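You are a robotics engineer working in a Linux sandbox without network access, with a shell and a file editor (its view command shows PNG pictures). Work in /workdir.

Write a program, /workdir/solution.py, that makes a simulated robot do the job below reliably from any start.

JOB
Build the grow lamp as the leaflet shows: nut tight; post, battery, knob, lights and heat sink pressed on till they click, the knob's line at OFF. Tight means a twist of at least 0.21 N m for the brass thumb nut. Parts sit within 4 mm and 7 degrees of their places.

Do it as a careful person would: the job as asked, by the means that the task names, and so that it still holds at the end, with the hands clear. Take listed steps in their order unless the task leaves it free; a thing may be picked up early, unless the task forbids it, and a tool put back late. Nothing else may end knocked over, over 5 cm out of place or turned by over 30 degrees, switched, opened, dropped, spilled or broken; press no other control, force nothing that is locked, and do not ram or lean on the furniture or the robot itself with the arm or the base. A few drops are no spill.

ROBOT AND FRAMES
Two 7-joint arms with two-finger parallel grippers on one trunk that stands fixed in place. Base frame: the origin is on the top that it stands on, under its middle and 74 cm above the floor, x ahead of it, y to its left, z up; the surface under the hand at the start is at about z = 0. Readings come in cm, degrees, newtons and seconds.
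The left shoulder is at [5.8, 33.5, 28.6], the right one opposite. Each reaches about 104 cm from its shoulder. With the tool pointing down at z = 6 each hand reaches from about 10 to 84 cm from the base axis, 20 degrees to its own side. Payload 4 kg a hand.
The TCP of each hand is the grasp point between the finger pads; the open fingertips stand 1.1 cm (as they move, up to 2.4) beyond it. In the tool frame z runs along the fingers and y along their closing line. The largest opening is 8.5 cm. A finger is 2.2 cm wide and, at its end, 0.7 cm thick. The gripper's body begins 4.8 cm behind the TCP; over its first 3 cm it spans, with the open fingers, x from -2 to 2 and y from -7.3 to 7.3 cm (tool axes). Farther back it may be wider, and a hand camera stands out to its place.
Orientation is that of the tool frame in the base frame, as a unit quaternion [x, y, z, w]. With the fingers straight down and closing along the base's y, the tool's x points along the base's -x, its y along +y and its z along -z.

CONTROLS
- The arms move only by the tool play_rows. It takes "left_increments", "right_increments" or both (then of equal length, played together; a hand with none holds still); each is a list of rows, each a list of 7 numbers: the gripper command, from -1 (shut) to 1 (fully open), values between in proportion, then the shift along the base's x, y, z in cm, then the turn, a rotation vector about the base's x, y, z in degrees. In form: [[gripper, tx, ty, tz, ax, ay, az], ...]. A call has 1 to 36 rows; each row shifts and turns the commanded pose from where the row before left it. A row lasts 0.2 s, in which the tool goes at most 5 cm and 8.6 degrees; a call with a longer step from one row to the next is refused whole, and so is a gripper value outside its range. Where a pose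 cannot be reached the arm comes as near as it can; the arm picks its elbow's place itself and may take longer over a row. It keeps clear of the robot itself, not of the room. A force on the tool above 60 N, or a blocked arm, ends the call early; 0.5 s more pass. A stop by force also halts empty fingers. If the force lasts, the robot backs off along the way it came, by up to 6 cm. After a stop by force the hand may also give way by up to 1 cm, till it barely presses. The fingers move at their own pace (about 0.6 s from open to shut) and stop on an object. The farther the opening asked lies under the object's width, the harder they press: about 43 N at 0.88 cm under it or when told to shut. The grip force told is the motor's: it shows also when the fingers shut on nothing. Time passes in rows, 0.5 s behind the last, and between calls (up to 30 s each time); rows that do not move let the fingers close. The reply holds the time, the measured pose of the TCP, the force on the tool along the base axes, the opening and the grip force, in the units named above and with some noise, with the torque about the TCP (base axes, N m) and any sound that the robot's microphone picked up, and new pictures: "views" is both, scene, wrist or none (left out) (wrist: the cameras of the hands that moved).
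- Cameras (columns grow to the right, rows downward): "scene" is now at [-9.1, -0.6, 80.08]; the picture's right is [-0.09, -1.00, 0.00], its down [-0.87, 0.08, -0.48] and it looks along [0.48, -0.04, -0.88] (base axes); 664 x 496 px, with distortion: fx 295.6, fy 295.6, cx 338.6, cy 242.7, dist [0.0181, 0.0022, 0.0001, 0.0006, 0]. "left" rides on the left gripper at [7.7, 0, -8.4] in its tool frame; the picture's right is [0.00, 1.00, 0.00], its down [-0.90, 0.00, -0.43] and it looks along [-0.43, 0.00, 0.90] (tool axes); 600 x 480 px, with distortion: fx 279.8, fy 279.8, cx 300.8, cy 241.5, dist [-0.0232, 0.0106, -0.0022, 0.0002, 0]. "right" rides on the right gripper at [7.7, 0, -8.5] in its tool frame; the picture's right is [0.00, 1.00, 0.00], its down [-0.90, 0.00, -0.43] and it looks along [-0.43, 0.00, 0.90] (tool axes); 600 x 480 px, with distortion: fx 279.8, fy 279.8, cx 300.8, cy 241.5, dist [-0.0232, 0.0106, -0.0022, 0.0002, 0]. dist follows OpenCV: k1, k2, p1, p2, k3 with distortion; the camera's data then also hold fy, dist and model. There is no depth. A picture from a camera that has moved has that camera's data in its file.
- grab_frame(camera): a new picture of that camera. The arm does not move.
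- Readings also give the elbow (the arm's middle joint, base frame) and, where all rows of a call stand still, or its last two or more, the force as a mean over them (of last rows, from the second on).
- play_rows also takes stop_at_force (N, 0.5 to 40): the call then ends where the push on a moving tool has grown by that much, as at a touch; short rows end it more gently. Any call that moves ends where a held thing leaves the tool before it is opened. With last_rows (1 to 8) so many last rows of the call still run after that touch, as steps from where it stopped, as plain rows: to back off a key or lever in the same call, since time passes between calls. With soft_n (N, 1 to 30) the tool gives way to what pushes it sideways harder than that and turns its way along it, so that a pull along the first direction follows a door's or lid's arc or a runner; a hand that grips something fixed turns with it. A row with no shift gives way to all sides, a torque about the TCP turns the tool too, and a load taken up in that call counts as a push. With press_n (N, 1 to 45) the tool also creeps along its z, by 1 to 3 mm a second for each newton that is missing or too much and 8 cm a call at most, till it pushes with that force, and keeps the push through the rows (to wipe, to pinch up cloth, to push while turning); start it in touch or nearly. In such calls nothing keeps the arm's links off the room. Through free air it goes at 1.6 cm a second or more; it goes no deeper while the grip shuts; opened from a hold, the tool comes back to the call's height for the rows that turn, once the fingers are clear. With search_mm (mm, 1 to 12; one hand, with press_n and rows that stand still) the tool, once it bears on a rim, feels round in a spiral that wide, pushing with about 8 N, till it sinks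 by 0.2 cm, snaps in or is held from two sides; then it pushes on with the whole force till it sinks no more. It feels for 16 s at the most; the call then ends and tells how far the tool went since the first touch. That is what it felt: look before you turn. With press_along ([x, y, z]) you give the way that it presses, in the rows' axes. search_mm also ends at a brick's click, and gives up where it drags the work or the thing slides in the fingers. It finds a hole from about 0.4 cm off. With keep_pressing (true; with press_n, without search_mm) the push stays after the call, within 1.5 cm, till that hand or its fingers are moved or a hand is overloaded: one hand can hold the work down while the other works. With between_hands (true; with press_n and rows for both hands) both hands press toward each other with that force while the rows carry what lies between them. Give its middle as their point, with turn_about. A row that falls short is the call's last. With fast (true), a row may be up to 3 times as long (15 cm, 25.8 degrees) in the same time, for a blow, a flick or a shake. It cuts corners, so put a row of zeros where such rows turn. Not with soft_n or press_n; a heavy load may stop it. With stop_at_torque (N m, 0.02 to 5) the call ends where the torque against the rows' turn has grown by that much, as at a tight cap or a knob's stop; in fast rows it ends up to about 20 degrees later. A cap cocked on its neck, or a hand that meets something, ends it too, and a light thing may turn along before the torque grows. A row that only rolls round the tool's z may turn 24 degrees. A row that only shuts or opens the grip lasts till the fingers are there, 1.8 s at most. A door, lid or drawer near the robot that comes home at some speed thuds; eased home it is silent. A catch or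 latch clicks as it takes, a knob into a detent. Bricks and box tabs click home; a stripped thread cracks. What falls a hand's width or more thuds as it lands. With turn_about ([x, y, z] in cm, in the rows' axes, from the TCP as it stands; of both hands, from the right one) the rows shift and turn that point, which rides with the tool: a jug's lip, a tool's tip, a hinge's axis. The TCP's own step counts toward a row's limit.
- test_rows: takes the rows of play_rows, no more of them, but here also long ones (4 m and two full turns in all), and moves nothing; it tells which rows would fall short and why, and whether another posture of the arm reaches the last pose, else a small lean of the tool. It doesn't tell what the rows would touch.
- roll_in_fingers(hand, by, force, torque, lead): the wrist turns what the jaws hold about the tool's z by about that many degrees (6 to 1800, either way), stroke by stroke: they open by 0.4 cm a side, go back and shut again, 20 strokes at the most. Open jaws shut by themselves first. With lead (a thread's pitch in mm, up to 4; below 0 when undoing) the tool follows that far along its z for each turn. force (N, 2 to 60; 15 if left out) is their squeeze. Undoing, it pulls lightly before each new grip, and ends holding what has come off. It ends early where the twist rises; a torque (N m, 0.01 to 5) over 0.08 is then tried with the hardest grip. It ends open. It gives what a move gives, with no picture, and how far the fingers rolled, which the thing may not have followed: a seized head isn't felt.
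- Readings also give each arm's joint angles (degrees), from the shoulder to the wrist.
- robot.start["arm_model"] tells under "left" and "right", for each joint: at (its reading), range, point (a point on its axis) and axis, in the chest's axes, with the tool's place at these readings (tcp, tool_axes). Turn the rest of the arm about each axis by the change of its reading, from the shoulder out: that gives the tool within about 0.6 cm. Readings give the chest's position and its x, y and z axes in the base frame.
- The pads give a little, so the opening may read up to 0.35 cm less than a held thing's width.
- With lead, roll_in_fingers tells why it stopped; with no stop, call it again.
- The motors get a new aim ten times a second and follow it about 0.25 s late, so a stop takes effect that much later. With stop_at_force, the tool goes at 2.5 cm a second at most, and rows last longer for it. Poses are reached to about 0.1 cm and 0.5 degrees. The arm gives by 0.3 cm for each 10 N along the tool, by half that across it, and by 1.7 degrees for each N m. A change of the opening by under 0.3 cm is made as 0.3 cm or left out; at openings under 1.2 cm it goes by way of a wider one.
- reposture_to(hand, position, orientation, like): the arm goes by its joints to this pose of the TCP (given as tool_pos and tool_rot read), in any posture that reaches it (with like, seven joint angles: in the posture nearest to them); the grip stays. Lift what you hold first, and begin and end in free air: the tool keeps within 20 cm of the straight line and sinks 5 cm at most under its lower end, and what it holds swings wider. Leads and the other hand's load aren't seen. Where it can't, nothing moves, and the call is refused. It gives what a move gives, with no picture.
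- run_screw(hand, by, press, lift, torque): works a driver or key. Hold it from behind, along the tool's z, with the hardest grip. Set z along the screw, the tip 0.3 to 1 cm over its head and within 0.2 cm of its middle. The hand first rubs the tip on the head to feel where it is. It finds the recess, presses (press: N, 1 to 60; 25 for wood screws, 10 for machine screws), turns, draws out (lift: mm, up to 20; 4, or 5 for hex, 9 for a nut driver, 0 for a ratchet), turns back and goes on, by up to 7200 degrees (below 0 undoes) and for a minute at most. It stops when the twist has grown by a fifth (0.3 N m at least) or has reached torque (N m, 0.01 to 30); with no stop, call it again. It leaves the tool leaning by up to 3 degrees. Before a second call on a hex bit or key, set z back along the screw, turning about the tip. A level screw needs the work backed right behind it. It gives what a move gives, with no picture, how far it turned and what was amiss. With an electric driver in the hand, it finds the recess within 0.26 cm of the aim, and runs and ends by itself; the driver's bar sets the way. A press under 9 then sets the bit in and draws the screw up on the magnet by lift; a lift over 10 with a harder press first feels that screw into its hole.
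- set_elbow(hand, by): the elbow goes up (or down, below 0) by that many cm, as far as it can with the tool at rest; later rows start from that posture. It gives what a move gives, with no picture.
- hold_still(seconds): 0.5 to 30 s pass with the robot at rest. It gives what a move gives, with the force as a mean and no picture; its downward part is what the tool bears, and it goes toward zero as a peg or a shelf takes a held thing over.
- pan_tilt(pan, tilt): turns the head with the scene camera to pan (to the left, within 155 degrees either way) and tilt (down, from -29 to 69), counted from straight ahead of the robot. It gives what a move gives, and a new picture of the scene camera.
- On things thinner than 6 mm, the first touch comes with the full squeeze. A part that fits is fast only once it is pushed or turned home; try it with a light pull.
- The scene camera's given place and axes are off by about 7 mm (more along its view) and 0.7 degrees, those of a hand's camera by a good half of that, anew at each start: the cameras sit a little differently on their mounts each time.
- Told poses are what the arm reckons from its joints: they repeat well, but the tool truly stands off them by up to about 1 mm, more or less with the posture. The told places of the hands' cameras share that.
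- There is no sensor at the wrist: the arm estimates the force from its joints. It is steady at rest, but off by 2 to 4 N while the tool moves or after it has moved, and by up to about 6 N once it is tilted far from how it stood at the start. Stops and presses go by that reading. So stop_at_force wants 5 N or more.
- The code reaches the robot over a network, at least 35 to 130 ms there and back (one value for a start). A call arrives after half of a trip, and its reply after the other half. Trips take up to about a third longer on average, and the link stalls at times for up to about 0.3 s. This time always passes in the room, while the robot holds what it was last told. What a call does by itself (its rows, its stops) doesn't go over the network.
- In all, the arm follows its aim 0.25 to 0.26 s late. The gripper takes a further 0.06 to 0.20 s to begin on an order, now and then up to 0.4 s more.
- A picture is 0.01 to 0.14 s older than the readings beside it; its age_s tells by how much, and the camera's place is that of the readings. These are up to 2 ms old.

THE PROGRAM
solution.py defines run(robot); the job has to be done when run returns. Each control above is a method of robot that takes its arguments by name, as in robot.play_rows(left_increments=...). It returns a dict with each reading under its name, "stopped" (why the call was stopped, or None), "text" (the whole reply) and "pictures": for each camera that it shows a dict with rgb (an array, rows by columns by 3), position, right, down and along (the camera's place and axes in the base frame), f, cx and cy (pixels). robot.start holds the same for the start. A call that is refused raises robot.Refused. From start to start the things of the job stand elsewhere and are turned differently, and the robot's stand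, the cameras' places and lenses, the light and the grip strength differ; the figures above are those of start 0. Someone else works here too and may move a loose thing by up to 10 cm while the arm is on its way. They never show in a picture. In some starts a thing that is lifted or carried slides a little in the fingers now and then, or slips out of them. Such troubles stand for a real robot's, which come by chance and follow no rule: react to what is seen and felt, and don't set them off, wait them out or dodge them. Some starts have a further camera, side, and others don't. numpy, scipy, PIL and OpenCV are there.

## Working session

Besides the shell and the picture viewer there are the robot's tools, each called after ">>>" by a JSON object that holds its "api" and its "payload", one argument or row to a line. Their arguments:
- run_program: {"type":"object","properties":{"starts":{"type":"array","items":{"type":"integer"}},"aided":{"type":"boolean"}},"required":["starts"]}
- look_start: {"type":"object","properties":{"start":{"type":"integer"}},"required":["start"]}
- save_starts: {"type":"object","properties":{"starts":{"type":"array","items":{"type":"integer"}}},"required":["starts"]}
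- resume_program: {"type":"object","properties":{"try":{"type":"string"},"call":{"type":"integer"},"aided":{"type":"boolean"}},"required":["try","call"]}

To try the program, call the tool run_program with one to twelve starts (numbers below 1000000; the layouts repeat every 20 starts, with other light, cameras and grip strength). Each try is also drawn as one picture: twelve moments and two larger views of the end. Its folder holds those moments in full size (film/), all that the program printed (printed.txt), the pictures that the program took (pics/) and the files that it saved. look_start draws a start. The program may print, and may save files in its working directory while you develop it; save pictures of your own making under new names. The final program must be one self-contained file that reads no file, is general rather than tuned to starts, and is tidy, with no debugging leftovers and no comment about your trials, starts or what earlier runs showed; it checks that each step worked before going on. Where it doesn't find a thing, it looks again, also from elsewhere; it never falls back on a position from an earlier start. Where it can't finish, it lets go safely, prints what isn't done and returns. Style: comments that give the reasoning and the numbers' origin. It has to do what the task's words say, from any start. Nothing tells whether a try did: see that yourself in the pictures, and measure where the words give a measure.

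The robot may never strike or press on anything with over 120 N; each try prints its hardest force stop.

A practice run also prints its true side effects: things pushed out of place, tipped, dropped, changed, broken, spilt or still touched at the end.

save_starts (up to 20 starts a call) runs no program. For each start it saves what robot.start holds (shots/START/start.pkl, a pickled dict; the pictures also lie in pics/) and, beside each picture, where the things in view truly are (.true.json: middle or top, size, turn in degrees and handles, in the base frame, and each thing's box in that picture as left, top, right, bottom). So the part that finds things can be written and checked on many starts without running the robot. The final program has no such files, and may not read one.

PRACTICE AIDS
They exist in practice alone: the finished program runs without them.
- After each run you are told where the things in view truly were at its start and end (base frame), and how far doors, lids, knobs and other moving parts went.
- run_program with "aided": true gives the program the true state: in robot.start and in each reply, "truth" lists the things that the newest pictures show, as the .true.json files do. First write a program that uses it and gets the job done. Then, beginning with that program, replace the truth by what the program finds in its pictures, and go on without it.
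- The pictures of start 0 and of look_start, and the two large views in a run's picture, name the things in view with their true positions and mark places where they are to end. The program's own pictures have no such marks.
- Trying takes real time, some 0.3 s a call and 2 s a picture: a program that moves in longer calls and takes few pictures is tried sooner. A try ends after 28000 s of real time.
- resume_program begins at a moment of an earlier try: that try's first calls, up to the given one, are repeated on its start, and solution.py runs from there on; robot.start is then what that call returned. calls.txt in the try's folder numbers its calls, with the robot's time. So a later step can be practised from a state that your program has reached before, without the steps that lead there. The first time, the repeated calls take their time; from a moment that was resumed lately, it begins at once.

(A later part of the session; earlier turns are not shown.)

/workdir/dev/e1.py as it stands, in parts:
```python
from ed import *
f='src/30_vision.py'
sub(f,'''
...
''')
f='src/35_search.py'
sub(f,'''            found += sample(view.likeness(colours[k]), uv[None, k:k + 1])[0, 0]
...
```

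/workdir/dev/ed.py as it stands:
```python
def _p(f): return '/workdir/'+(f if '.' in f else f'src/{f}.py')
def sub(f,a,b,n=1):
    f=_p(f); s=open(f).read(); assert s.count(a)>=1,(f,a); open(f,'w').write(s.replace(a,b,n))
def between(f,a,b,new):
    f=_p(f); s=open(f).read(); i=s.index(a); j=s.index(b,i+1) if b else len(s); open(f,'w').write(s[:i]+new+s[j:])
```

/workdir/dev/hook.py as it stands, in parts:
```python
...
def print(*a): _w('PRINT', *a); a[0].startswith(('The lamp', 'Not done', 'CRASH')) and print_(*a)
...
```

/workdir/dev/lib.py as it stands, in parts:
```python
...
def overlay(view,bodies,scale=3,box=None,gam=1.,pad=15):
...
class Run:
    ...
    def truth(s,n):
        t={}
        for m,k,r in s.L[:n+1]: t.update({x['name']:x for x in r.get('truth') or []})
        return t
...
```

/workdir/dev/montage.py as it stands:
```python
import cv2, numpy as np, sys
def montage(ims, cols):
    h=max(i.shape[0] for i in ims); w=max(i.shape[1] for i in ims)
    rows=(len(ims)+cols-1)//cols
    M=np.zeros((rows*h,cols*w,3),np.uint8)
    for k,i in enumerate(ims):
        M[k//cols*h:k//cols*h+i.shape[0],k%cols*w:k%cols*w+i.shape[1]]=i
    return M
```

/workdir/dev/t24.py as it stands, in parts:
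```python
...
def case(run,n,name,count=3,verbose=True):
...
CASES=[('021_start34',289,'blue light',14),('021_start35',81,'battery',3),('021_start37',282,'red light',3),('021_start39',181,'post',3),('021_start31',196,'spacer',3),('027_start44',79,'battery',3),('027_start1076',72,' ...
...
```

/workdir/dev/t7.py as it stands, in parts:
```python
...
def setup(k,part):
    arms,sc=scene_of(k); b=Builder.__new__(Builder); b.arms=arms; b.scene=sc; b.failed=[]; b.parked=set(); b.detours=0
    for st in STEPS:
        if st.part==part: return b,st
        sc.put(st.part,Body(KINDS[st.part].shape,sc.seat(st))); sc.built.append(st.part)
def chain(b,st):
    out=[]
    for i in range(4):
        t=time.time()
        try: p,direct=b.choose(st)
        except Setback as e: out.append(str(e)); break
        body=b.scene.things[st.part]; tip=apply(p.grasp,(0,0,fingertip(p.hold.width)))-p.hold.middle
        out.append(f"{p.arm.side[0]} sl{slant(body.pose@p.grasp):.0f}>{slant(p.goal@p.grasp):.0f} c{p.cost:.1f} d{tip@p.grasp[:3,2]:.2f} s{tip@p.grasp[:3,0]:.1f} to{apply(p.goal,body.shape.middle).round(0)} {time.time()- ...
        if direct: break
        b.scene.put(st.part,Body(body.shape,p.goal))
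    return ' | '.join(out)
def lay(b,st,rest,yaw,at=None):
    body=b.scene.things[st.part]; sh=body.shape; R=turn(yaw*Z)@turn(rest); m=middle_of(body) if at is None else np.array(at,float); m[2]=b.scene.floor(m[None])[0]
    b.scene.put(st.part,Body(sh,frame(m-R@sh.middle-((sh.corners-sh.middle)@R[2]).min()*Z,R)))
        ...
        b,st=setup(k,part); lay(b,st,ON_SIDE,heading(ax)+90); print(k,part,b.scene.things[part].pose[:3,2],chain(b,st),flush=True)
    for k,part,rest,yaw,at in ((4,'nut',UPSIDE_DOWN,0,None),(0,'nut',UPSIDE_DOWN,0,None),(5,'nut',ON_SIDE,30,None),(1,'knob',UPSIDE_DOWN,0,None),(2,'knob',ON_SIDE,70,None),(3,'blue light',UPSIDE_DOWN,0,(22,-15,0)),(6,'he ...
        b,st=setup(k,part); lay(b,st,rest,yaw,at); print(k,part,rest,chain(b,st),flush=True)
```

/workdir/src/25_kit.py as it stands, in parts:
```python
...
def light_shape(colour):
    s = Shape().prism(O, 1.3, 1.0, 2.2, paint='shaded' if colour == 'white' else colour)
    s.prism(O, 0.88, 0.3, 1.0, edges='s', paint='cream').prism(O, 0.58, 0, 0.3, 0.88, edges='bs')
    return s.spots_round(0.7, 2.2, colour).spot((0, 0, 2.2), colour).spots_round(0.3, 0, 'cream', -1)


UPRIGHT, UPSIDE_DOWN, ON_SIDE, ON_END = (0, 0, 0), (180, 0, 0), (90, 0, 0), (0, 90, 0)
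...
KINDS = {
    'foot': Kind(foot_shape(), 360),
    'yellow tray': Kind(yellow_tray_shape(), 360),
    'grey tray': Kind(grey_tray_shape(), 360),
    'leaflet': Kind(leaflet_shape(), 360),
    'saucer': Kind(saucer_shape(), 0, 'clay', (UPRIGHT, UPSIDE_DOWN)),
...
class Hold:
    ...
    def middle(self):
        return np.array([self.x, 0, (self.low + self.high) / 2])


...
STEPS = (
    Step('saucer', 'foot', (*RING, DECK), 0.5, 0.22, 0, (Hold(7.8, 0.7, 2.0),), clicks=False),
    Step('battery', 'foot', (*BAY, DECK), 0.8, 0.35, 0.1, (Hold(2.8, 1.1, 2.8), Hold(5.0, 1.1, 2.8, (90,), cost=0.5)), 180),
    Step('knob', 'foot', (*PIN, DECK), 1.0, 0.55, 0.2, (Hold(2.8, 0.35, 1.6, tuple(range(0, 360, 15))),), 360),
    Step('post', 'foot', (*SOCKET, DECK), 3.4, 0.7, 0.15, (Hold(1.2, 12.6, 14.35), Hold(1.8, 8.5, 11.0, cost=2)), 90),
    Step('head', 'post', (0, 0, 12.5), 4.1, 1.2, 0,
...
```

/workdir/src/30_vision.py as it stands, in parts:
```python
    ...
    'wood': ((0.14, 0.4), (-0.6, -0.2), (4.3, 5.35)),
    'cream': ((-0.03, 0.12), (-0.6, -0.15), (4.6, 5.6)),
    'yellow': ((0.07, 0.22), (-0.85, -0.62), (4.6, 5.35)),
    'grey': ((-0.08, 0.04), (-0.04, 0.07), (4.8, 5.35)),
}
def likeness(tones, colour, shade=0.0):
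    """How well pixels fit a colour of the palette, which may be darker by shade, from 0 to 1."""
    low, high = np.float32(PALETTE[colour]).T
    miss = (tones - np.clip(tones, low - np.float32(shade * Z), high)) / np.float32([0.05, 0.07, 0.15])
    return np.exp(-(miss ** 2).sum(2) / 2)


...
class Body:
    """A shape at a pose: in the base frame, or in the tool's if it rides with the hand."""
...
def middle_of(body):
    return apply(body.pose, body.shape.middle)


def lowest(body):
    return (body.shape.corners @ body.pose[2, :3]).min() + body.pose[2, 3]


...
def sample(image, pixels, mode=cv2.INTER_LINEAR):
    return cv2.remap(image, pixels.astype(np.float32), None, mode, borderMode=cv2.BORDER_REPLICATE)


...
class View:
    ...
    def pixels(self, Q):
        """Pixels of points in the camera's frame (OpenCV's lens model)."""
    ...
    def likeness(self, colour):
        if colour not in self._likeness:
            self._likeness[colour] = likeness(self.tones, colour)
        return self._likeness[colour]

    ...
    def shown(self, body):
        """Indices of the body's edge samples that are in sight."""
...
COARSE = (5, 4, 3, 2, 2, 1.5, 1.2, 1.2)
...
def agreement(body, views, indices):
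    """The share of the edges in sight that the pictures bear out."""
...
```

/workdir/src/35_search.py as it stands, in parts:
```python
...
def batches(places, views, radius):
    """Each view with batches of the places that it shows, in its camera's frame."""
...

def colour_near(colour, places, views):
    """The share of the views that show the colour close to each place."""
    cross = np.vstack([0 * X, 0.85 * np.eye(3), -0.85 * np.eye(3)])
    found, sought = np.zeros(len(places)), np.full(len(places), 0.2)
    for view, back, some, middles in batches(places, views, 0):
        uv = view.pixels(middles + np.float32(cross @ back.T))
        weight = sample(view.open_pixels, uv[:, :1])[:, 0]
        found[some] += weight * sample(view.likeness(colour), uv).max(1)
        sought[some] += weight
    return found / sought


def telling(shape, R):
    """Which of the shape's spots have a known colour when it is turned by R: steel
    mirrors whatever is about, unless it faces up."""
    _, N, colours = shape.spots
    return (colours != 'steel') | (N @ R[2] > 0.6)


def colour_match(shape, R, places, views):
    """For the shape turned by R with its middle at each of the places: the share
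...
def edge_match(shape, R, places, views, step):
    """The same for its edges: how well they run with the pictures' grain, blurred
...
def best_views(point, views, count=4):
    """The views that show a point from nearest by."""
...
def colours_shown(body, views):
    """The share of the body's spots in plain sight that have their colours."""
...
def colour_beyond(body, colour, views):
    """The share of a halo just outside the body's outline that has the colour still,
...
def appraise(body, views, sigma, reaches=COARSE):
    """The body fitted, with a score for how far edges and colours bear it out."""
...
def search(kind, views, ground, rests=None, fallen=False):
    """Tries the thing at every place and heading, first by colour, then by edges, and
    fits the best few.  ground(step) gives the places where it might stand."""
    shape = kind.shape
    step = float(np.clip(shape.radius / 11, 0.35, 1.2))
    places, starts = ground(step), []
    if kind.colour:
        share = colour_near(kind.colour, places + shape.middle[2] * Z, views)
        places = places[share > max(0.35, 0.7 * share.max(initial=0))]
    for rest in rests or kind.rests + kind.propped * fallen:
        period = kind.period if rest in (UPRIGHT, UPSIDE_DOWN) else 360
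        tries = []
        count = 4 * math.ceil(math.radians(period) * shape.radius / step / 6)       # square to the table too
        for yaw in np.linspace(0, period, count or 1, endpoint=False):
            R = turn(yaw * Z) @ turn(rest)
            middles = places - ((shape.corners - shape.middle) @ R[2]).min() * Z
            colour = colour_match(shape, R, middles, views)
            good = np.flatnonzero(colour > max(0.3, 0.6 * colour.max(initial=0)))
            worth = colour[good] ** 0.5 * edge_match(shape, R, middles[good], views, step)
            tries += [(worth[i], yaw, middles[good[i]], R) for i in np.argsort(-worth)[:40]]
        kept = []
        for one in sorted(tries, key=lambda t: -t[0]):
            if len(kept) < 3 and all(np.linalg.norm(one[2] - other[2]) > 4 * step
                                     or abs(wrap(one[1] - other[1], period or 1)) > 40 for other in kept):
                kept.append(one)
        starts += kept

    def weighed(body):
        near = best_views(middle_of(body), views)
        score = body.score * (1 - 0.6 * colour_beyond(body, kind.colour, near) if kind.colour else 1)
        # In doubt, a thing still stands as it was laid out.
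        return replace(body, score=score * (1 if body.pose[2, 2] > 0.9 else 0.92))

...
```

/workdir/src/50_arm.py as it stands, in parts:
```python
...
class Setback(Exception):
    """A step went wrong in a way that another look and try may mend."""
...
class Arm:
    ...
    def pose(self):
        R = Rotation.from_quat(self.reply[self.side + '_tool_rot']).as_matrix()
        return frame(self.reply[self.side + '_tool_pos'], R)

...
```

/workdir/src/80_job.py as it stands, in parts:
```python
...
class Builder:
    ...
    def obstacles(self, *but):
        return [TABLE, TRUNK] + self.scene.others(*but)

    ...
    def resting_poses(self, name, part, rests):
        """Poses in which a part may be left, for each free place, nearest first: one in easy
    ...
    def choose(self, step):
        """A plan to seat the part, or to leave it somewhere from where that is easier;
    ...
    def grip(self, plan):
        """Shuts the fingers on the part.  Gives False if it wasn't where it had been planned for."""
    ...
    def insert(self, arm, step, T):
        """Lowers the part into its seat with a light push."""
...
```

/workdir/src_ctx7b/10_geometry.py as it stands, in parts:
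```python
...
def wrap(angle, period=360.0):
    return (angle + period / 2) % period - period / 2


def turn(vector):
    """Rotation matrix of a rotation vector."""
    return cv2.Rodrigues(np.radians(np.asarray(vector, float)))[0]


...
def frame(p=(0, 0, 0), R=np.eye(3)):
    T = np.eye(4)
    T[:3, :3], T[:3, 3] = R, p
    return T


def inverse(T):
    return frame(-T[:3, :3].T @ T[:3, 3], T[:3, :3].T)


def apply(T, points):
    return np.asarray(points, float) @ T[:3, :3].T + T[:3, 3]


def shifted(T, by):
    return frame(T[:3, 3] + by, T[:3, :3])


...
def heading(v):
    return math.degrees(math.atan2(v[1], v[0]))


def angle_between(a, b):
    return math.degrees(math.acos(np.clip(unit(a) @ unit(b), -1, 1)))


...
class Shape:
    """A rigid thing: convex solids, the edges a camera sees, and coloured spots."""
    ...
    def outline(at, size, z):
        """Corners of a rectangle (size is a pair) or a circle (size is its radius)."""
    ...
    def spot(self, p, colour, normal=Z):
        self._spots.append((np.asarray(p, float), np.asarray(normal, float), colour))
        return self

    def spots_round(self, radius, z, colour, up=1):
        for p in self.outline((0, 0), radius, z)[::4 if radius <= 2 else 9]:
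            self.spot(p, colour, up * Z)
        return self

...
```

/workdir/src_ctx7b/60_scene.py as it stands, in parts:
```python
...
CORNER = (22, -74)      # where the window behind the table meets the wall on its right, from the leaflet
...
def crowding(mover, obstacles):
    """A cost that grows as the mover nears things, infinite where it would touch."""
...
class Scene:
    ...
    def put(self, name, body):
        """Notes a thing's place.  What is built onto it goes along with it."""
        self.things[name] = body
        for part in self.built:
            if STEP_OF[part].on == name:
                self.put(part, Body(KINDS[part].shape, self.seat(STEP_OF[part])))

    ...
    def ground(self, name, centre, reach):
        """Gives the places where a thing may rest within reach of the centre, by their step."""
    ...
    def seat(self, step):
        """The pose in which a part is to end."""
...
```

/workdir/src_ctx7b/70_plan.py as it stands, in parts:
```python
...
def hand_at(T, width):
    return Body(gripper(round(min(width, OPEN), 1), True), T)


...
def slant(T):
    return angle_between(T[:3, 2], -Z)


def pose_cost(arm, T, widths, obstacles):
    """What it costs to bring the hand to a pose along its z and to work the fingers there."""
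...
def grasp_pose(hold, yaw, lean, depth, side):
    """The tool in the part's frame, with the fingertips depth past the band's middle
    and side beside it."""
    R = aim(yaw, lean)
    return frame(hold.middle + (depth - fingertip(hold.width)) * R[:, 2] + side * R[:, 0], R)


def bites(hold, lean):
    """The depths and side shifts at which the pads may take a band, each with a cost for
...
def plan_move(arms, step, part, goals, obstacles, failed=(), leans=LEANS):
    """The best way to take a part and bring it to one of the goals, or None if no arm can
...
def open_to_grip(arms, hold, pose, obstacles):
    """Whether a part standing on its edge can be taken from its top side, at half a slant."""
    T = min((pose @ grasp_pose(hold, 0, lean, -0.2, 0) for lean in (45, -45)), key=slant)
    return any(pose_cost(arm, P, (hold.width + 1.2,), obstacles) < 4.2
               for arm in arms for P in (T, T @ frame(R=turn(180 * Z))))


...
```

```bash
cd /workdir/dev; sed -n 80,120p lib.py; cat show.py; python t25.py 1; python show.py 021_start35:81:battery; ls -t ../view | head -3
```

```text
class Run:
    """a logged dev run: view(n) for call n, truth(n)"""
    def __init__(s,name):
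        s.d=f'/workdir/runs/{name}'; s.L=pickle.load(open(s.d+'/log.pkl','rb')); s.R=pickle.load(open(s.d+'/rec.pkl','rb'))
        fs=[f for f in sorted(glob.glob(s.d+'/pics/*.png')) if '/000_' not in f]
        ns=[n for n,(m,k,r) in enumerate(s.L) if n and r.get('pictures')]
        s.files=dict(zip(ns,fs)); s.arms={}
        for side in ('right','left'):
            a=FakeArm(side); rs=[r for r in s.R if r['side']==side]
            if rs: a.correction=rs[-1]['corr']; a.told_mount=rs[-1]['mount']
            s.arms[side]=a
        for a in s.arms.values():
            vs=[v for v in map(s.view,sorted(s.files)[:14]) if v.arm is a]
            if vs: balance(a,vs)
    def view(s,n):
        r=s.L[n][2]; side=next(iter(r['pictures'])); p=dict(r['pictures'][side]); p['rgb']=cv2.imread(s.files[n])[...,::-1].copy()
        return View(s.arms[side],{**r,'pictures':{side:p}})
    def truth(s,n):
        t={}
        for m,k,r in s.L[:n+1]: t.update({x['name']:x for x in r.get('truth') or []})
        return t
    def rec(s,n,kind=None): return [r for r in s.R if r['n']==n and kind in (None,r['kind'])]
"""show.py run:n[:name] ... : overlays of recorded fits"""
from lib import *
ims=[]
for a in sys.argv[1:]:
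    run,n,*nm=a.split(':'); R=Run(run); n=int(n); rs=[r for r in R.rec(n) if not nm or r['name'].startswith(nm[0])]; r=rs[-1]; v=R.view(n)
    b=Body(KINDS[r['name']].shape,r['pose']) if r['kind']!='held' else Body(KINDS[r['name']].shape,inverse(r['tool'])@r['pose'],True)
    uv=v.pixels(apply(inverse(v.camera)@r['pose'],b.shape.corners)); c=(uv.min(0)+uv.max(0))/2; h=min(np.ptp(uv,axis=0).max()/2+22,239); c=np.clip(c,h,[600-h,480-h]); box=np.r_[c-h,c+h].astype(int)
    ims.append(cv2.resize(overlay(v,[b],320,box=box),(320,320))); print(a,r['name'],f"s{r['score']:.2f} edges {agreement(b,[v],[v.shown(b)]):.2f} colours {colours_shown(b,[v]):.2f}")
ims+=[0*ims[0]]*(-len(ims)%min(4,len(ims)))
cv2.imwrite('/workdir/view/a.png',np.vstack([np.hstack(ims[i:i+4]) for i in range(0,len(ims),4)]))
[[ 0.36  0.9   0.26]
 [ 0.1   0.24 -0.97]
 [-0.93  0.38 -0.  ]] 0.0
(5.0, 30, 'r') {'low': 20, 'strain': 18}
(5.0, 30, 'l') {'low': 20, 'strain': 18}
(5.0, -30, 'r') {'low': 38}
(5.0, -30, 'l') {'low': 38}
(5.0, 45, 'r') {'low': 18, 'strain': 19}
(5.0, 45, 'l') {'low': 18, 'trunk': 19}
(5.0, -45, 'r') {'low': 18, 'trunk': 19}
(5.0, -45, 'l') {'low': 18, 'strain': 19}
(5.0, 60, 'r') {'low': 10, 'strain': 22}
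(5.0, 60, 'l') {'low': 10, 'trunk': 22}
(5.0, -60, 'r') {'low': 10, 'trunk': 22}
(5.0, -60, 'l') {'low': 10, 'trunk': 22}
(5.0, 75, 'r') {'strain': 4}
(5.0, 75, 'l') {'way': 4}
(5.0, -75, 'r') {'way': 4}
(5.0, -75, 'l') {'way': 4}
(5.0, 90, 'r') {'ok2': 2}
(5.0, 90, 'l') {'ok1': 2}
(5.0, -90, 'r') {'ok2': 2}
(5.0, -90, 'l') {'ok1': 2}
(5.0, 105, 'r') {'ok2': 4}
(5.0, 105, 'l') {'ok2': 4}
(5.0, -105, 'r') {'strain': 4}
(5.0, -105, 'l') {'ok2': 4}
(5.0, 120, 'r') {'low': 10, 'ok4': 10, 'ok3': 12}
(5.0, 120, 'l') {'low': 10, 'ok4': 10, 'ok3': 12}
(5.0, -120, 'r') {'low': 10, 'strain': 22}
(5.0, -120, 'l') {'low': 10, 'ok4': 16, 'ok3': 4, 'ok5': 2}
(5.0, 135, 'r') {'low': 18, 'foot': 11, 'ok5': 8}
(5.0, 135, 'l') {'low': 18, 'foot': 11, 'ok5': 8}
(5.0, -135, 'r') {'low': 18, 'strain': 19}
(5.0, -135, 'l') {'low': 18, 'strain': 19}
(5.0, 150, 'r') {'low': 38}
(5.0, 150, 'l') {'low': 38}
(5.0, -150, 'r') {'low': 20, 'strain': 18}
(5.0, -150, 'l') {'low': 20, 'strain': 18}
a.png
b.png
a.txtTraceback (most recent call last):
  File "/workdir/dev/show.py", line 5, in <module>
    run,n,*nm=a.split(':'); R=Run(run); n=int(n); rs=[r for r in R.rec(n) if not nm or r['name'].startswith(nm[0])]; r=rs[-1]; v=R.view(n)
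                                                                                                                       ~~^^^^
IndexError: list index out of range
```

```bash
cd /workdir/dev; cat > /tmp/e2.py <<'EOF'
import sys; sys.path.insert(0,'/workdir/dev')
from ed import *
between('70_plan','def open_to_grip','def plan_poke','''def open_to_grip(arms, step, pose, obstacles):
    """Whether a part standing on its edge can be taken from its top side, at half a slant."""
    for hold in step.holds:
        T = min((pose @ grasp_pose(hold, hold.yaws[0], lean, -0.2, 0) for lean in (45, -45)), key=slant)
        if any(pose_cost(arm, P, (hold.width + 1.2,), obstacles) < 4.2
               for arm in arms for P in (T, T @ frame(R=turn(180 * Z)))):
            return True
    return False


''')
between('80_job',"        stand, edge = (UPRIGHT,)","    def grip(self",'''        stand, edge, awkward = (UPRIGHT,), (ON_END, np.negative(ON_END), ON_SIDE), []
        for rests in [stand] if upright else [edge, (UPSIDE_DOWN,)] if overturned else [stand, edge]:
            for goals in itertools.islice(self.resting_poses(step.part, part, rests), 10 if rests is edge else 4):
                if rests is edge:
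                    goals = [goal for goal in goals if open_to_grip(self.arms, step, goal, obstacles)]
                detour = goals and plan_move(self.arms, step.unmarked, part, goals, obstacles, self.failed)
                if detour and (not plan or detour.cost < plan.cost + 2 if upright else detour.cost < 8.5 or self.detours):
                    return detour, False
                awkward += [detour] * bool(detour)
        if not plan and not awkward:
            raise Setback('no grip reaches it')
        return (plan, True) if plan else (min(awkward, key=lambda detour: detour.cost), False)

''')
EOF
python /tmp/e2.py; cat t5.py | head -30; python t24.py p 0 1 2 3 5
```

```text
from lib import *
import time
class Rb: pass
def scene_of(k):
    L=pickle.load(open(sorted(glob.glob(f'/workdir/runs/01[12]_start{k}/log.pkl'))[-1],'rb')); truth={}
    for x in L: truth.update({t['name']:t for t in x['truth']})
    rb=Rb(); rb.start=L[0]; arms=[Arm(rb,s) for s in ('right','left')]; sc=Scene()
    for n in NAMES:
        T=true_pose(n,truth); t=truth[NAMES[n]]
        if t['tilt']>45: R=turn(t['yaw']*Z)@turn(ON_SIDE); T=frame(np.array(t['centre'])-R@KINDS[n].shape.middle,R)
        sc.put(n,Body(KINDS[n].shape,T))
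    return arms,sc
if __name__=='__main__':
  for k in map(int,sys.argv[1:]):
    arms,sc=scene_of(k); out=[]; t0=time.time()
    for st in STEPS:
        t=time.time(); seat=sc.seat(st); b=sc.things[st.part]
        p=plan_move(arms,st,b,[shifted(seat,st.proud*Z)@s for s in st.spins],sc.others(st.part)+[TABLE,TRUNK],(),(0,) if st.part=='nut' else LEANS)
        out.append(f"{st.part[:4]}:{p.arm.side[0]}{slant(b.pose@p.grasp):.0f}/{apply(p.grasp,(0,0,fingertip(p.hold.width)))[2]-p.hold.low:.1f}{'n'*(p.opening<p.hold.width+1)}/{p.cost:.1f}" if p else st.part+':NONE')
        sc.put(st.part,Body(b.shape,seat)); sc.built.append(st.part)
    print(k,*out,f'{time.time()-t0:.0f}s',flush=True)
    l sl29>30 c3.8 d0.75 s0.0 to[32.  2.  1.] 6s | r sl0>0 c0.8 d0.53 s0.0 to[28. -7. 16.] 1s
    l sl15>0 c2.3 d0.43 s-0.0 to[26. -1.  1.] 3s | r sl45>45 c6.4 d0.69 s0.0 to[44. -1.  1.] 5s | l sl0>0 c0.7 d0.85 s0.0 to[34. -5.  3.] 0s
    no grip reaches it
    r sl0>0 c0.4 d0.87 s0.0 to[35.  0. 10.] 0s
    r sl45>45 c6.7 d0.52 s0.6 to[ 38. -10.   2.] 3s | r sl45>45 c5.0 d1.03 s0.0 to[ 38. -10.   1.] 1s | l sl0>0 c0.7 d0.85 s0.0 to[18. -5.  3.] 0s
```

```bash
cd /workdir/dev; cat > t28.py <<'EOF'
"""t28.py case : crops round the true place of a fallen part, with the best fits"""
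from t24 import *
ims=[]
for idx in sys.argv[1:]:
    run,n,name,count=CASES[int(idx)]
    b,st,views=case(run,n,name,count,verbose=False); t=Run(run).truth(n)[NAMES[name]]; c=np.array(t['centre'])
    F=search(KINDS[name],views,b.scene.ground(name,c+[3,2,0],22),None,True)
    print(run,name,t,'|',' ; '.join(f"{middle_of(f).round(1)} t{angle_between(f.pose[:3,2],Z):.0f} s{f.score:.2f}" for f in F[:5]))
    near=best_views(c,views,3)
    for f in F[:4]: print('   ',f'edges {agreement(f,near,[v.shown(f) for v in near]):.2f} colours {colours_shown(f,near):.2f} beyond {colour_beyond(f,KINDS[name].colour,near):.2f}')
    for v in near:
        uv=v.pixels(apply(inverse(v.camera),c)); h=30; box=np.r_[uv-h,uv+h].astype(int)
        ims.append(cv2.resize(overlay(v,[],320,box=box),(320,320)))
cv2.imwrite('/workdir/view/a.png',np.vstack([np.hstack(ims[i:i+3]) for i in range(0,len(ims),3)]))
EOF
python t28.py 2 4
```

```text
021_start37 red light {'name': 'red plug-in light', 'centre': [26.8, -11.5, 1.1], 'size': [2.6, 2.6, 2.2], 'yaw': -134.0, 'tilt': 180, 'foot_top_z': [0.0, 2.2]} | [ 26.7 -11.6   1. ] t156 s0.46 ; [ 26.8 -11.5   1.1] t180 s0.34
    edges 0.57 colours 0.76 beyond 0.00
    edges 0.60 colours 0.39 beyond 0.00
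021_start31 spacer {'name': 'black spacer', 'centre': [36.3, 12.7, 1.1], 'size': [2.2, 2.2, 0.8], 'yaw': -63.0, 'tilt': 90, 'foot_top_z': [-0.1, 2.4]} | [34.7  2.6  2.3] t90 s0.34 ; [36.3 12.7  0.4] t0 s0.32 ; [22.4  1.2  1. ] t90 s0.22 ; [23.7  1.6  1.1] t90 s0.19
    edges 0.53 colours 0.94 beyond 0.47
    edges 0.44 colours 0.83 beyond 0.32
    edges 0.51 colours 1.00 beyond 0.90
    edges 0.45 colours 1.00 beyond 0.90
```

View /workdir/view/a.png

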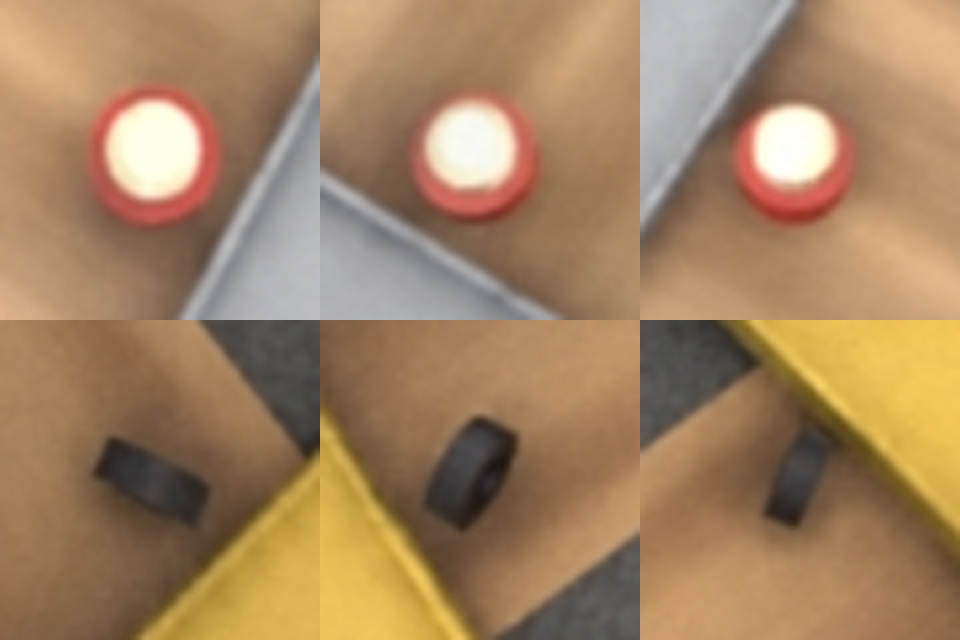

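```bash
cd /workdir/dev; cat > /tmp/t.py <<'EOF'
import sys; sys.path.insert(0,'/workdir/dev')
from t24 import *
run,n,name,count=CASES[4]
b,st,views=case(run,n,name,count,verbose=False); t=Run(run).truth(n)[NAMES[name]]; c=np.array(t['centre'])
kind=KINDS[name]; shape=kind.shape; step=.35
places=b.scene.ground(name,c+[3,2,0],22)(step)
share=colour_near(kind.colour,places+shape.middle[2]*Z,views); d=np.linalg.norm(places[:,:2]-c[:2],axis=1)
print(len(places),share.max(),share[d<.4],(share>.7*share.max()).sum())
places=places[share>.7*share.max()]; d=np.linalg.norm(places[:,:2]-c[:2],axis=1)
for yaw in np.linspace(0,360,20,endpoint=False)[:10]:
    R=turn(yaw*Z)@turn(ON_SIDE); m=places-((shape.corners-shape.middle)@R[2]).min()*Z
    col=colour_match(shape,R,m,views); e=edge_match(shape,R,m,views,step); w=col**.5*e
    print(yaw,'best',w.max().round(2),m[w.argmax()],'true',w[d<.5].max().round(2),col[d<.5].max().round(2),e[d<.5].max().round(2), col.max().round(2))
for yaw in range(0,180,15):
    R=turn(yaw*Z)@turn(ON_SIDE); f=appraise(Body(shape,frame(c-R@shape.middle,R)),views,[.35,.35,.1,.3,.3,8],(4.1,)+COARSE); print(yaw,f'{heading(f.pose[:3,0]):.0f} {f.score:.2f} {colours_shown(f,views):.2f} {colour_beyond(f,"dark",views):.2f}')
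EOF
python /tmp/t.py
```

```text
9007 0.9375 [0.94 0.94 0.94 0.94] 2716
0.0 best 0.35 [22.55 13.7   1.1 ] true 0.07 0.82 0.09 0.96
18.0 best 0.37 [23.25  1.45  1.1 ] true 0.0 0.78 0.0 0.95
36.0 best 0.36 [22.9   1.45  1.1 ] true -0.01 0.81 -0.02 0.96
54.0 best 0.18 [28.5   2.85  2.3 ] true 0.02 0.85 0.03 0.96
72.0 best 0.22 [36.9  12.65  1.1 ] true 0.12 0.86 0.13 0.96
90.0 best 0.36 [35.15  1.45  1.1 ] true 0.24 0.9 0.25 0.96
108.0 best 0.4 [34.8   2.15  2.3 ] true 0.32 0.91 0.33 0.96
126.0 best 0.39 [34.8  2.5  1.1] true 0.31 0.9 0.32 0.96
144.0 best 0.24 [34.45  3.55  1.1 ] true 0.15 0.88 0.16 0.97
162.0 best 0.34 [17.65 13.    1.1 ] true 0.05 0.83 0.05 0.96
0 4 0.31 0.67 0.32
15 16 0.32 0.64 0.31
30 30 0.28 0.71 0.33
45 51 0.24 0.76 0.39
60 77 0.40 0.91 0.43
75 114 0.79 1.00 0.40
90 115 0.80 1.00 0.40
105 116 0.80 1.00 0.40
120 116 0.80 1.00 0.40
135 117 0.80 1.00 0.40
150 118 0.79 1.00 0.40
165 137 0.45 1.00 0.38
```

```bash
cd /workdir/dev; cat > /tmp/e3.py <<'EOF'
import sys; sys.path.insert(0,'/workdir/dev')
from ed import *
sub('35_search','''            if len(kept) < 3 and all(np.linalg.norm(one[2] - other[2]) > 4 * step
                                     or abs(wrap(one[1] - other[1], period or 1)) > 40 for other in kept):
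''','''            if len(kept) < (16 if fallen else 3) and all(
                    np.linalg.norm(one[2] - other[2]) > 4 * step or abs(wrap(one[1] - other[1], period or 1)) > 40
                    for other in kept):
''')
sub('30_vision',"""    'cream': ((-0.03, 0.12), (-0.6, -0.15), (4.6, 5.6)),
""","""    'cream': ((-0.03, 0.12), (-0.6, -0.15), (4.6, 5.6)),
    'glowing': ((-0.05, 0.12), (-0.6, 0.04), (5.0, 5.6)),       # cream that faces the light
""")
sub('25_kit',"""    return s.spots_round(0.7, 2.2, colour).spot((0, 0, 2.2), colour).spots_round(0.3, 0, 'cream', -1)
""","""    return s.spots_round(0.7, 2.2, colour).spot((0, 0, 2.2), colour).spots_round(0.3, 0, 'glowing', -1)
""")
EOF
python /tmp/e3.py; time python t24.py s 0 2 4 & (sleep 1; python t24.py s 1 3 5 6 7); wait
```

```text
021_start34 blue light T [31.2, -42.1, 1.6] 60 | [ 31.1 -42.1   1.6] t59 s0.75 ; [ 30.9 -41.9   1.3] t0 s0.56 ; [ 30.8 -42.4   1.4] t59 s0.52
    l sl29>30 c3.8 d0.75 s0.0 to[32.  2.  1.] 6s | r sl0>0 c0.8 d0.53 s0.0 to[28. -7. 16.] 1s
021_start35 battery T [27.7, 3.2, 2.1] 83 | [27.7  3.3  2.1] t83 s0.80 ; [27.6  3.1  1.6] t90 s0.49
    l sl15>0 c2.3 d0.43 s-0.0 to[26. -1.  1.] 3s | r sl45>45 c6.4 d0.69 s0.0 to[44. -1.  1.] 5s | l sl0>0 c0.7 d0.85 s0.0 to[34. -5.  3.] 0s
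021_start37 red light T [26.8, -11.5, 1.1] 180 | [ 26.8 -11.5   1.1] t180 s0.54
    r sl0>0 c2.5 d0.37 s0.0 to[ 32. -46.   1.] 8s | l sl45>45 c7.3 d0.05 s0.6 to[26. 26.  2.] 2s | r sl45>45 c5.6 d0.65 s-0.0 to[26. 26.  2.] 5s | r sl0>0 c0.9 d0.53 s0.0 to[34.  1. 16.] 0s
021_start39 post T [35.5, 11.9, 8.3] 0 | [35.5 11.9  8.3] t0 s0.79 ; [21.6 13.4  0.9] t88 s0.43 ; [25.1  4.5  2.2] t88 s0.39
    r sl0>0 c0.4 d0.87 s0.0 to[35.  0. 10.] 0s
027_start44 battery T [14.8, 11.2, 1.4] 180 | [14.9 11.3  1.3] t180 s0.82
    r sl45>45 c6.7 d0.52 s0.6 to[ 38. -10.   2.] 3s | r sl45>45 c5.0 d1.03 s0.0 to[ 38. -10.   1.] 1s | l sl0>0 c0.7 d0.85 s0.0 to[18. -5.  3.] 0s
021_start31 spacer T [36.3, 12.7, 1.1] 90 | [34.4  1.9  0.5] t88 s0.46 ; [34.8  1.9  2.3] t90 s0.34 ; [34.7  2.6  2.3] t90 s0.34
    no grip reaches it
027_start1076 battery T [28.0, 16.2, 1.8] 0 | [28.  16.3  1.7] t0 s0.87
    r sl20>20 c4.3 d0.32 s-0.0 to[ 20. -12.   3.] 1s
027_start1025 post T [41.1, 16.3, 2.2] 81 | [41.  16.3  2.1] t81 s0.73 ; [41.1 16.2  2. ] t86 s0.58 ; [41.2 16.2  3. ] t69 s0.40
    l sl51>30 c6.4 d0.36 s-0.0 to[31. 12. 10.] 1s
real	0m54.879s
user	0m54.048s
sys	0m0.195s
```

```bash
cd /workdir/dev; cat > /tmp/e4.py <<'EOF'
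import sys; sys.path.insert(0,'/workdir/dev')
from ed import *
between('35_search','def colour_near','def telling','''def colour_about(colour, places, views, offsets, gather):
    """The share of the views that show the colour at the offsets from each place: at any
    of them or on average, as gather has it."""
    found, sought = np.zeros(len(places)), np.full(len(places), 0.2)
    for view, back, some, middles in batches(places, views, 0):
        weight = sample(view.open_pixels, view.pixels(middles))[:, 0]
        found[some] += weight * gather(sample(view.likeness(colour), view.pixels(middles + np.float32(offsets @ back.T))), 1)
        sought[some] += weight
    return found / sought


''')
sub('35_search','''    if kind.colour:
        share = colour_near(kind.colour, places + shape.middle[2] * Z, views)
        places = places[share > max(0.35, 0.7 * share.max(initial=0))]
''','''    alone = np.ones(len(places))
    if kind.colour:
        star, halo = 0.85 * np.vstack([0 * X, np.eye(3), -np.eye(3)]), Shape.outline(O, shape.radius + 0.9, 0)[::3]
        share = colour_about(kind.colour, places + shape.middle[2] * Z, views, star, np.max)
        places = places[share > max(0.35, 0.7 * share.max(initial=0))]
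        alone = 1 - 0.8 * colour_about(kind.colour, places + shape.middle[2] * Z, views, halo, np.mean)
''')
sub('35_search',"worth = colour[good] ** 0.5 * edge_match(","worth = alone[good] * colour[good] ** 0.5 * edge_match(")
sub('35_search',"(16 if fallen else 3)","(10 if fallen else 3)")
EOF
python /tmp/e4.py; grep -n colour_near *.py ../src/*.py; (python t24.py s 4 2 0 & python t24.py s 1 5 6; wait)
```

```text
021_start35 battery T [27.7, 3.2, 2.1] 83 | [27.7  3.3  2.1] t83 s0.80 ; [27.6  3.1  1.6] t90 s0.49
    l sl15>0 c2.3 d0.43 s-0.0 to[26. -1.  1.] 3s | r sl45>45 c6.4 d0.69 s0.0 to[44. -1.  1.] 5s | l sl0>0 c0.7 d0.85 s0.0 to[34. -5.  3.] 0s
021_start31 spacer T [36.3, 12.7, 1.1] 90 | [36.4 12.8  1. ] t90 s0.56 ; [36.4 12.7  1.1] t90 s0.55 ; [34.8  1.9  2.3] t90 s0.34
    no grip reaches it
027_start44 battery T [14.8, 11.2, 1.4] 180 | [14.9 11.3  1.3] t180 s0.82
    r sl45>45 c6.7 d0.52 s0.6 to[ 38. -10.   2.] 3s | r sl45>45 c5.0 d1.03 s0.0 to[ 38. -10.   1.] 1s | l sl0>0 c0.7 d0.85 s0.0 to[18. -5.  3.] 0s
027_start1076 battery T [28.0, 16.2, 1.8] 0 | [28.  16.3  1.7] t0 s0.87
    r sl20>20 c4.3 d0.32 s-0.0 to[ 20. -12.   3.] 1s
021_start37 red light T [26.8, -11.5, 1.1] 180 | [ 26.8 -11.5   1.1] t180 s0.54
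    r sl0>0 c2.5 d0.37 s0.0 to[ 32. -46.   1.] 8s | l sl45>45 c7.3 d0.05 s0.6 to[26. 26.  2.] 2s | r sl45>45 c5.6 d0.65 s-0.0 to[26. 26.  2.] 5s | r sl0>0 c0.9 d0.53 s0.0 to[34.  1. 16.] 0s
021_start34 blue light T [31.2, -42.1, 1.6] 60 | [ 31.1 -42.1   1.6] t59 s0.75 ; [ 30.9 -41.9   1.3] t0 s0.56 ; [ 30.8 -42.4   1.4] t59 s0.52
    l sl29>30 c3.8 d0.75 s0.0 to[32.  2.  1.] 5s | r sl0>0 c0.8 d0.53 s0.0 to[28. -7. 16.] 1s
```

```bash
cd /workdir/dev
python t25.py 4 2>&1 | cut -c1-150 | head -30
cat > t29.py <<'EOF'
"""t29.py seed count : planner coverage over random drops"""
from t7 import *
def scen(seed):
    rng=np.random.default_rng(seed); k=int(rng.integers(20)); name=STEPS[int(rng.integers(11))].part
    b,st=setup(k,name); b.scene.corner=b.scene.things['leaflet'].pose[:2,3]+CORNER
    for a in b.arms: a.corner=b.scene.corner
    kind=KINDS[name]; src=middle_of(b.scene.things[name]); dst=b.scene.seat(st)[:3,3]
    rests={'battery':(UPRIGHT,UPSIDE_DOWN,ON_SIDE,ON_END),'saucer':(UPRIGHT,),'head':(UPRIGHT,UPRIGHT,UPRIGHT,UPSIDE_DOWN),'heat sink':(UPRIGHT,UPRIGHT,UPRIGHT,UPSIDE_DOWN,ON_SIDE),'post':((88,0,0),)}.get(name,kind.rests)
    rest=rests[int(rng.integers(len(rests)))]
    for i in range(200):
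        at=src+(dst-src)*rng.uniform(0,1)+rng.normal(0,5,3); lay(b,st,rest,rng.uniform(0,360),at); body=b.scene.things[name]
        if at[0]>8 and crowding(Body(body.shape,shifted(body.pose,.12*Z)),b.obstacles(name))<np.inf: return b,st,f'{seed} L{k} {name} {tuple(rest)} {middle_of(body).round(0)}'
def chain2(b,st):
    out=[]
    for i in range(6):
        t=time.time()
        try: p,direct=b.choose(st)
        except Setback as e: out.append('NOGRIP'); break
        body=b.scene.things[st.part]
        out.append(f"{p.arm.side[0]}{slant(body.pose@p.grasp):.0f}>{slant(p.goal@p.grasp):.0f}c{p.cost:.0f}")
        if direct: break
        b.scene.put(st.part,Body(body.shape,p.goal)); b.detours+=1
    else: out.append('ENDLESS')
    return ' '.join(out)
if __name__=='__main__':
    for seed in range(int(sys.argv[1]),int(sys.argv[1])+int(sys.argv[2])):
        r=scen(seed)
        if r: t=time.time(); print(r[2],'|',chain2(*r[:2]),f'{time.time()-t:.0f}s',flush=True)
EOF
(timeout 540 python t29.py 0 100 > /tmp/cov0.txt 2>&1 & timeout 540 python t29.py 100 100 > /tmp/cov1.txt 2>&1; wait); cat /tmp/cov?.txt | wc -l; grep -hE "NOGRIP|ENDLESS|Error" /tmp/cov?.txt
```

```text
[[-0.44  0.9  -0.  ]
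 [ 0.    0.    1.  ]
 [ 0.9   0.44 -0.  ]] 0.0
(2.2, 30, 'r') {'low': 47, 'strain': 13}
(2.2, 30, 'l') {'low': 47, 'strain': 13}
(2.2, -30, 'r') {'low': 60}
(2.2, -30, 'l') {'low': 60}
(2.2, 45, 'r') {'low': 128, 'strain': 12}
(2.2, 45, 'l') {'low': 128, 'strain': 12}
(2.2, -45, 'r') {'low': 128, 'strain': 12}
(2.2, -45, 'l') {'low': 128, 'leaflet+yellow tray': 8, 'strain': 4}
(2.2, 60, 'r') {'low': 123, 'strain': 17}
(2.2, 60, 'l') {'low': 123, 'strain': 15, 'table+leaflet+yellow tray': 1, 'leaflet+yellow tray': 1}
(2.2, -60, 'r') {'low': 123, 'leaflet+yellow tray': 13, 'strain': 3, 'table+leaflet+yellow tray': 1}
(2.2, -60, 'l') {'low': 123, 'leaflet+yellow tray': 15, 'table+leaflet+yellow tray': 2}
(2.2, 75, 'r') {'low': 24, 'strain': 3}
(2.2, 75, 'l') {'low': 24, 'yellow tray': 3}
(2.2, -75, 'r') {'low': 24, 'yellow tray': 3}
(2.2, -75, 'l') {'low': 24, 'yellow tray': 3}
(2.2, 90, 'r') {'low': 14, 'yellow tray': 3, 'strain': 1}
(2.2, 90, 'l') {'low': 14, 'yellow tray': 3, 'strain': 1}
(2.2, -90, 'r') {'low': 14, 'yellow tray': 4}
(2.2, -90, 'l') {'low': 14, 'yellow tray': 4}
(2.2, 105, 'r') {'low': 24, 'yellow tray': 3}
(2.2, 105, 'l') {'low': 24, 'yellow tray': 3}
(2.2, -105, 'r') {'low': 24, 'yellow tray': 3}
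(2.2, -105, 'l') {'low': 24, 'yellow tray': 3}
(2.2, 120, 'r') {'low': 123, 'yellow tray': 14, 'table+yellow tray': 1, 'strain': 2}
(2.2, 120, 'l') {'low': 123, 'yellow tray': 14, 'strain': 2, 'table+yellow tray': 1}
(2.2, -120, 'r') {'low': 123, 'yellow tray': 15, 'table+yellow tray': 2}
142
1 L9 spacer (90, 0, 0) [16. 32.  2.] | l33>30c6 r0>0c0 r0>0c0 r0>0c0 r0>0c0 r0>0c0 ENDLESS 7s
4 L14 heat sink (90, 0, 0) [ 31. -33.   3.] | NOGRIP 2s
6 L8 spacer (90, 0, 0) [32. 33.  2.] | l15>0c1 l0>0c0 l0>0c0 l0>0c0 l0>0c0 l0>0c0 ENDLESS 4s
7 L18 nut (90, 0, 0) [28.  1.  3.] | r30>30c5 l0>0c1 l0>0c1 l0>0c1 l0>0c1 l0>0c1 ENDLESS 27s
24 L7 post (88, 0, 0) [34. 11.  1.] | NOGRIP 7s
26 L17 spacer (90, 0, 0) [35. 42.  1.] | l33>30c5 l0>0c1 l0>0c1 l0>0c1 l0>0c1 l0>0c1 ENDLESS 7s
41 L13 heat sink (90, 0, 0) [ 32. -39.   3.] | NOGRIP 2s
42 L1 blue light (90, 0, 0) [ 32. -16.   1.] | NOGRIP 37s
51 L7 heat sink (90, 0, 0) [ 35. -26.   3.] | NOGRIP 3s
55 L19 white light (90, 0, 0) [ 31. -40.   2.] | NOGRIP 28s
64 L10 heat sink (90, 0, 0) [ 37. -34.   3.] | NOGRIP 3s
68 L9 spacer (90, 0, 0) [21. 21.  2.] | r0>0c1 r0>0c0 r0>0c0 r0>0c0 r0>0c0 r0>0c0 ENDLESS 5s
73 L16 spacer (90, 0, 0) [15.  6.  1.] | r0>0c0 r0>0c0 r0>0c0 r0>0c0 r0>0c0 r0>0c0 ENDLESS 5s
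79 L2 heat sink (90, 0, 0) [ 32. -32.   3.] | NOGRIP 3s
108 L0 white light (59, 0, 0) [ 14. -30.   1.] | NOGRIP 54s
124 L17 blue light (59, 0, 0) [24.  4.  2.] | NOGRIP 81s
144 L6 blue light (180, 0, 0) [37. -9.  2.] | NOGRIP 23s
```

```bash
cd /workdir/dev; cat > /tmp/t.py <<'EOF'
import sys; sys.path.insert(0,'/workdir/dev')
from t29 import *
from t25 import why
for seed in (73,7):
    b,st,tag=scen(seed); print(tag)
    for i in range(2):
        p,d=b.choose(st); body=b.scene.things[st.part]; b.scene.put(st.part,Body(body.shape,p.goal)); b.detours+=1
    body=b.scene.things[st.part]; print(middle_of(body),body.pose[:3,2],lowest(body))
    hold=st.holds[0]
    for lean in (30,45,60):
        for depth,side,cost in bites(hold,lean):
            g=grasp_pose(hold,0,lean,depth,side); lo=lowest(hand_at(g,hold.width))
            if lo>0.06: print(lean,round(depth,2),side,round(cost,1),round(lo,2),crowding(hand_at(g,hold.width+.7),[Body(body.shape,np.eye(4))]), [round(min(pose_cost(a,body.pose@s@g,(hold.width,hold.width+.9),b.obstacles(st.part)) for s in st.spins),1) for a in b.arms])
EOF
python /tmp/t.py; grep -hE "spacer \(90|nut \(90|nut \(180" /tmp/cov?.txt
```

```text
73 L16 spacer (90, 0, 0) [15.  6.  1.]
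[32.   2.   1.1] [0.5  0.87 0.  ] 0.0
30 0.13 -0.6 1.7 0.11 0.4096230899928033 [inf, inf]
7 L18 nut (90, 0, 0) [28.  1.  3.]
[35.  32.   1.9] [0.77 0.64 0.  ] 0.40000000000000013
30 0.58 -0.6 0.5 0.15 0.47036497568471036 [inf, inf]
30 0.43 -0.3 0.7 0.12 0.46701064526606606 [inf, inf]
30 0.43 -0.6 0.9 0.27 0.4578830368340109 [inf, inf]
30 0.28 0 0.9 0.1 0.4653179872162384 [inf, inf]
30 0.28 -0.3 1.1 0.25 0.4623018159117912 [inf, inf]
30 0.28 -0.6 1.2 0.4 0.44773838093221596 [inf, inf]
30 0.13 0 1.3 0.23 0.45170974261352614 [inf, inf]
30 0.13 0.3 1.5 0.08 0.4648319514514645 [inf, inf]
30 0.13 -0.3 1.5 0.38 0.460894832875292 [inf, inf]
30 0.13 -0.6 1.6 0.53 0.46112448009480345 [inf, inf]
30 -0.02 0 1.7 0.36 0.4538109002767585 [inf, inf]
30 -0.02 0.3 1.9 0.21 0.46016279690518924 [inf, inf]
30 -0.02 -0.3 1.9 0.51 0.465577565321751 [inf, inf]
30 -0.02 0.6 2.1 0.06 0.45896069715183474 [inf, inf]
30 -0.02 -0.6 2.0 0.66 0.4692255963606815 [inf, inf]
45 0.63 -0.6 0.5 0.1 0.4618133350368471 [inf, inf]
45 0.48 -0.6 0.6 0.21 0.463314478232428 [inf, inf]
45 0.33 -0.3 0.9 0.1 0.4677353359954025 [inf, inf]
45 0.33 -0.6 1.0 0.31 0.4700259227252298 [inf, inf]
45 0.18 -0.3 1.4 0.21 0.4610826584928437 [inf, inf]
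45 0.18 -0.6 1.5 0.42 0.45972010842533473 [inf, inf]
45 0.03 0 1.7 0.1 0.4618784989058945 [inf, inf]
45 0.03 -0.3 1.8 0.31 0.4640516092695759 [inf, inf]
45 0.03 -0.6 2.0 0.53 0.4677353359954025 [inf, inf]
1 L9 spacer (90, 0, 0) [16. 32.  2.] | l33>30c6 r0>0c0 r0>0c0 r0>0c0 r0>0c0 r0>0c0 ENDLESS 7s
6 L8 spacer (90, 0, 0) [32. 33.  2.] | l15>0c1 l0>0c0 l0>0c0 l0>0c0 l0>0c0 l0>0c0 ENDLESS 4s
7 L18 nut (90, 0, 0) [28.  1.  3.] | r30>30c5 l0>0c1 l0>0c1 l0>0c1 l0>0c1 l0>0c1 ENDLESS 27s
16 L10 nut (90, 0, 0) [32. 24.  2.] | r47>45c7 r0>0c1 2s
26 L17 spacer (90, 0, 0) [35. 42.  1.] | l33>30c5 l0>0c1 l0>0c1 l0>0c1 l0>0c1 l0>0c1 ENDLESS 7s
45 L18 nut (90, 0, 0) [25. 11.  2.] | r0>0c1 r45>45c7 r0>0c1 5s
59 L15 nut (90, 0, 0) [27. 10.  2.] | r45>45c7 r0>0c1 1s
62 L8 nut (180, 0, 0) [34.  1.  2.] | r45>45c7 r0>0c0 r45>45c7 r0>0c1 11s
63 L9 nut (90, 0, 0) [23. 28.  2.] | l45>45c7 r0>0c1 3s
68 L9 spacer (90, 0, 0) [21. 21.  2.] | r0>0c1 r0>0c0 r0>0c0 r0>0c0 r0>0c0 r0>0c0 ENDLESS 5s
69 L1 nut (90, 0, 0) [29. 13.  1.] | r21>15c4 r30>60c8 l0>0c1 9s
73 L16 spacer (90, 0, 0) [15.  6.  1.] | r0>0c0 r0>0c0 r0>0c0 r0>0c0 r0>0c0 r0>0c0 ENDLESS 5s
121 L5 nut (180, 0, 0) [25. 23.  1.] | l45>45c7 l45>45c6 r0>0c1 6s
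135 L9 nut (90, 0, 0) [27. 19.  2.] | r47>45c8 r0>0c1 2s
138 L12 nut (90, 0, 0) [28. 13.  2.] | r0>0c0 r45>45c6 r0>0c1 3s
```

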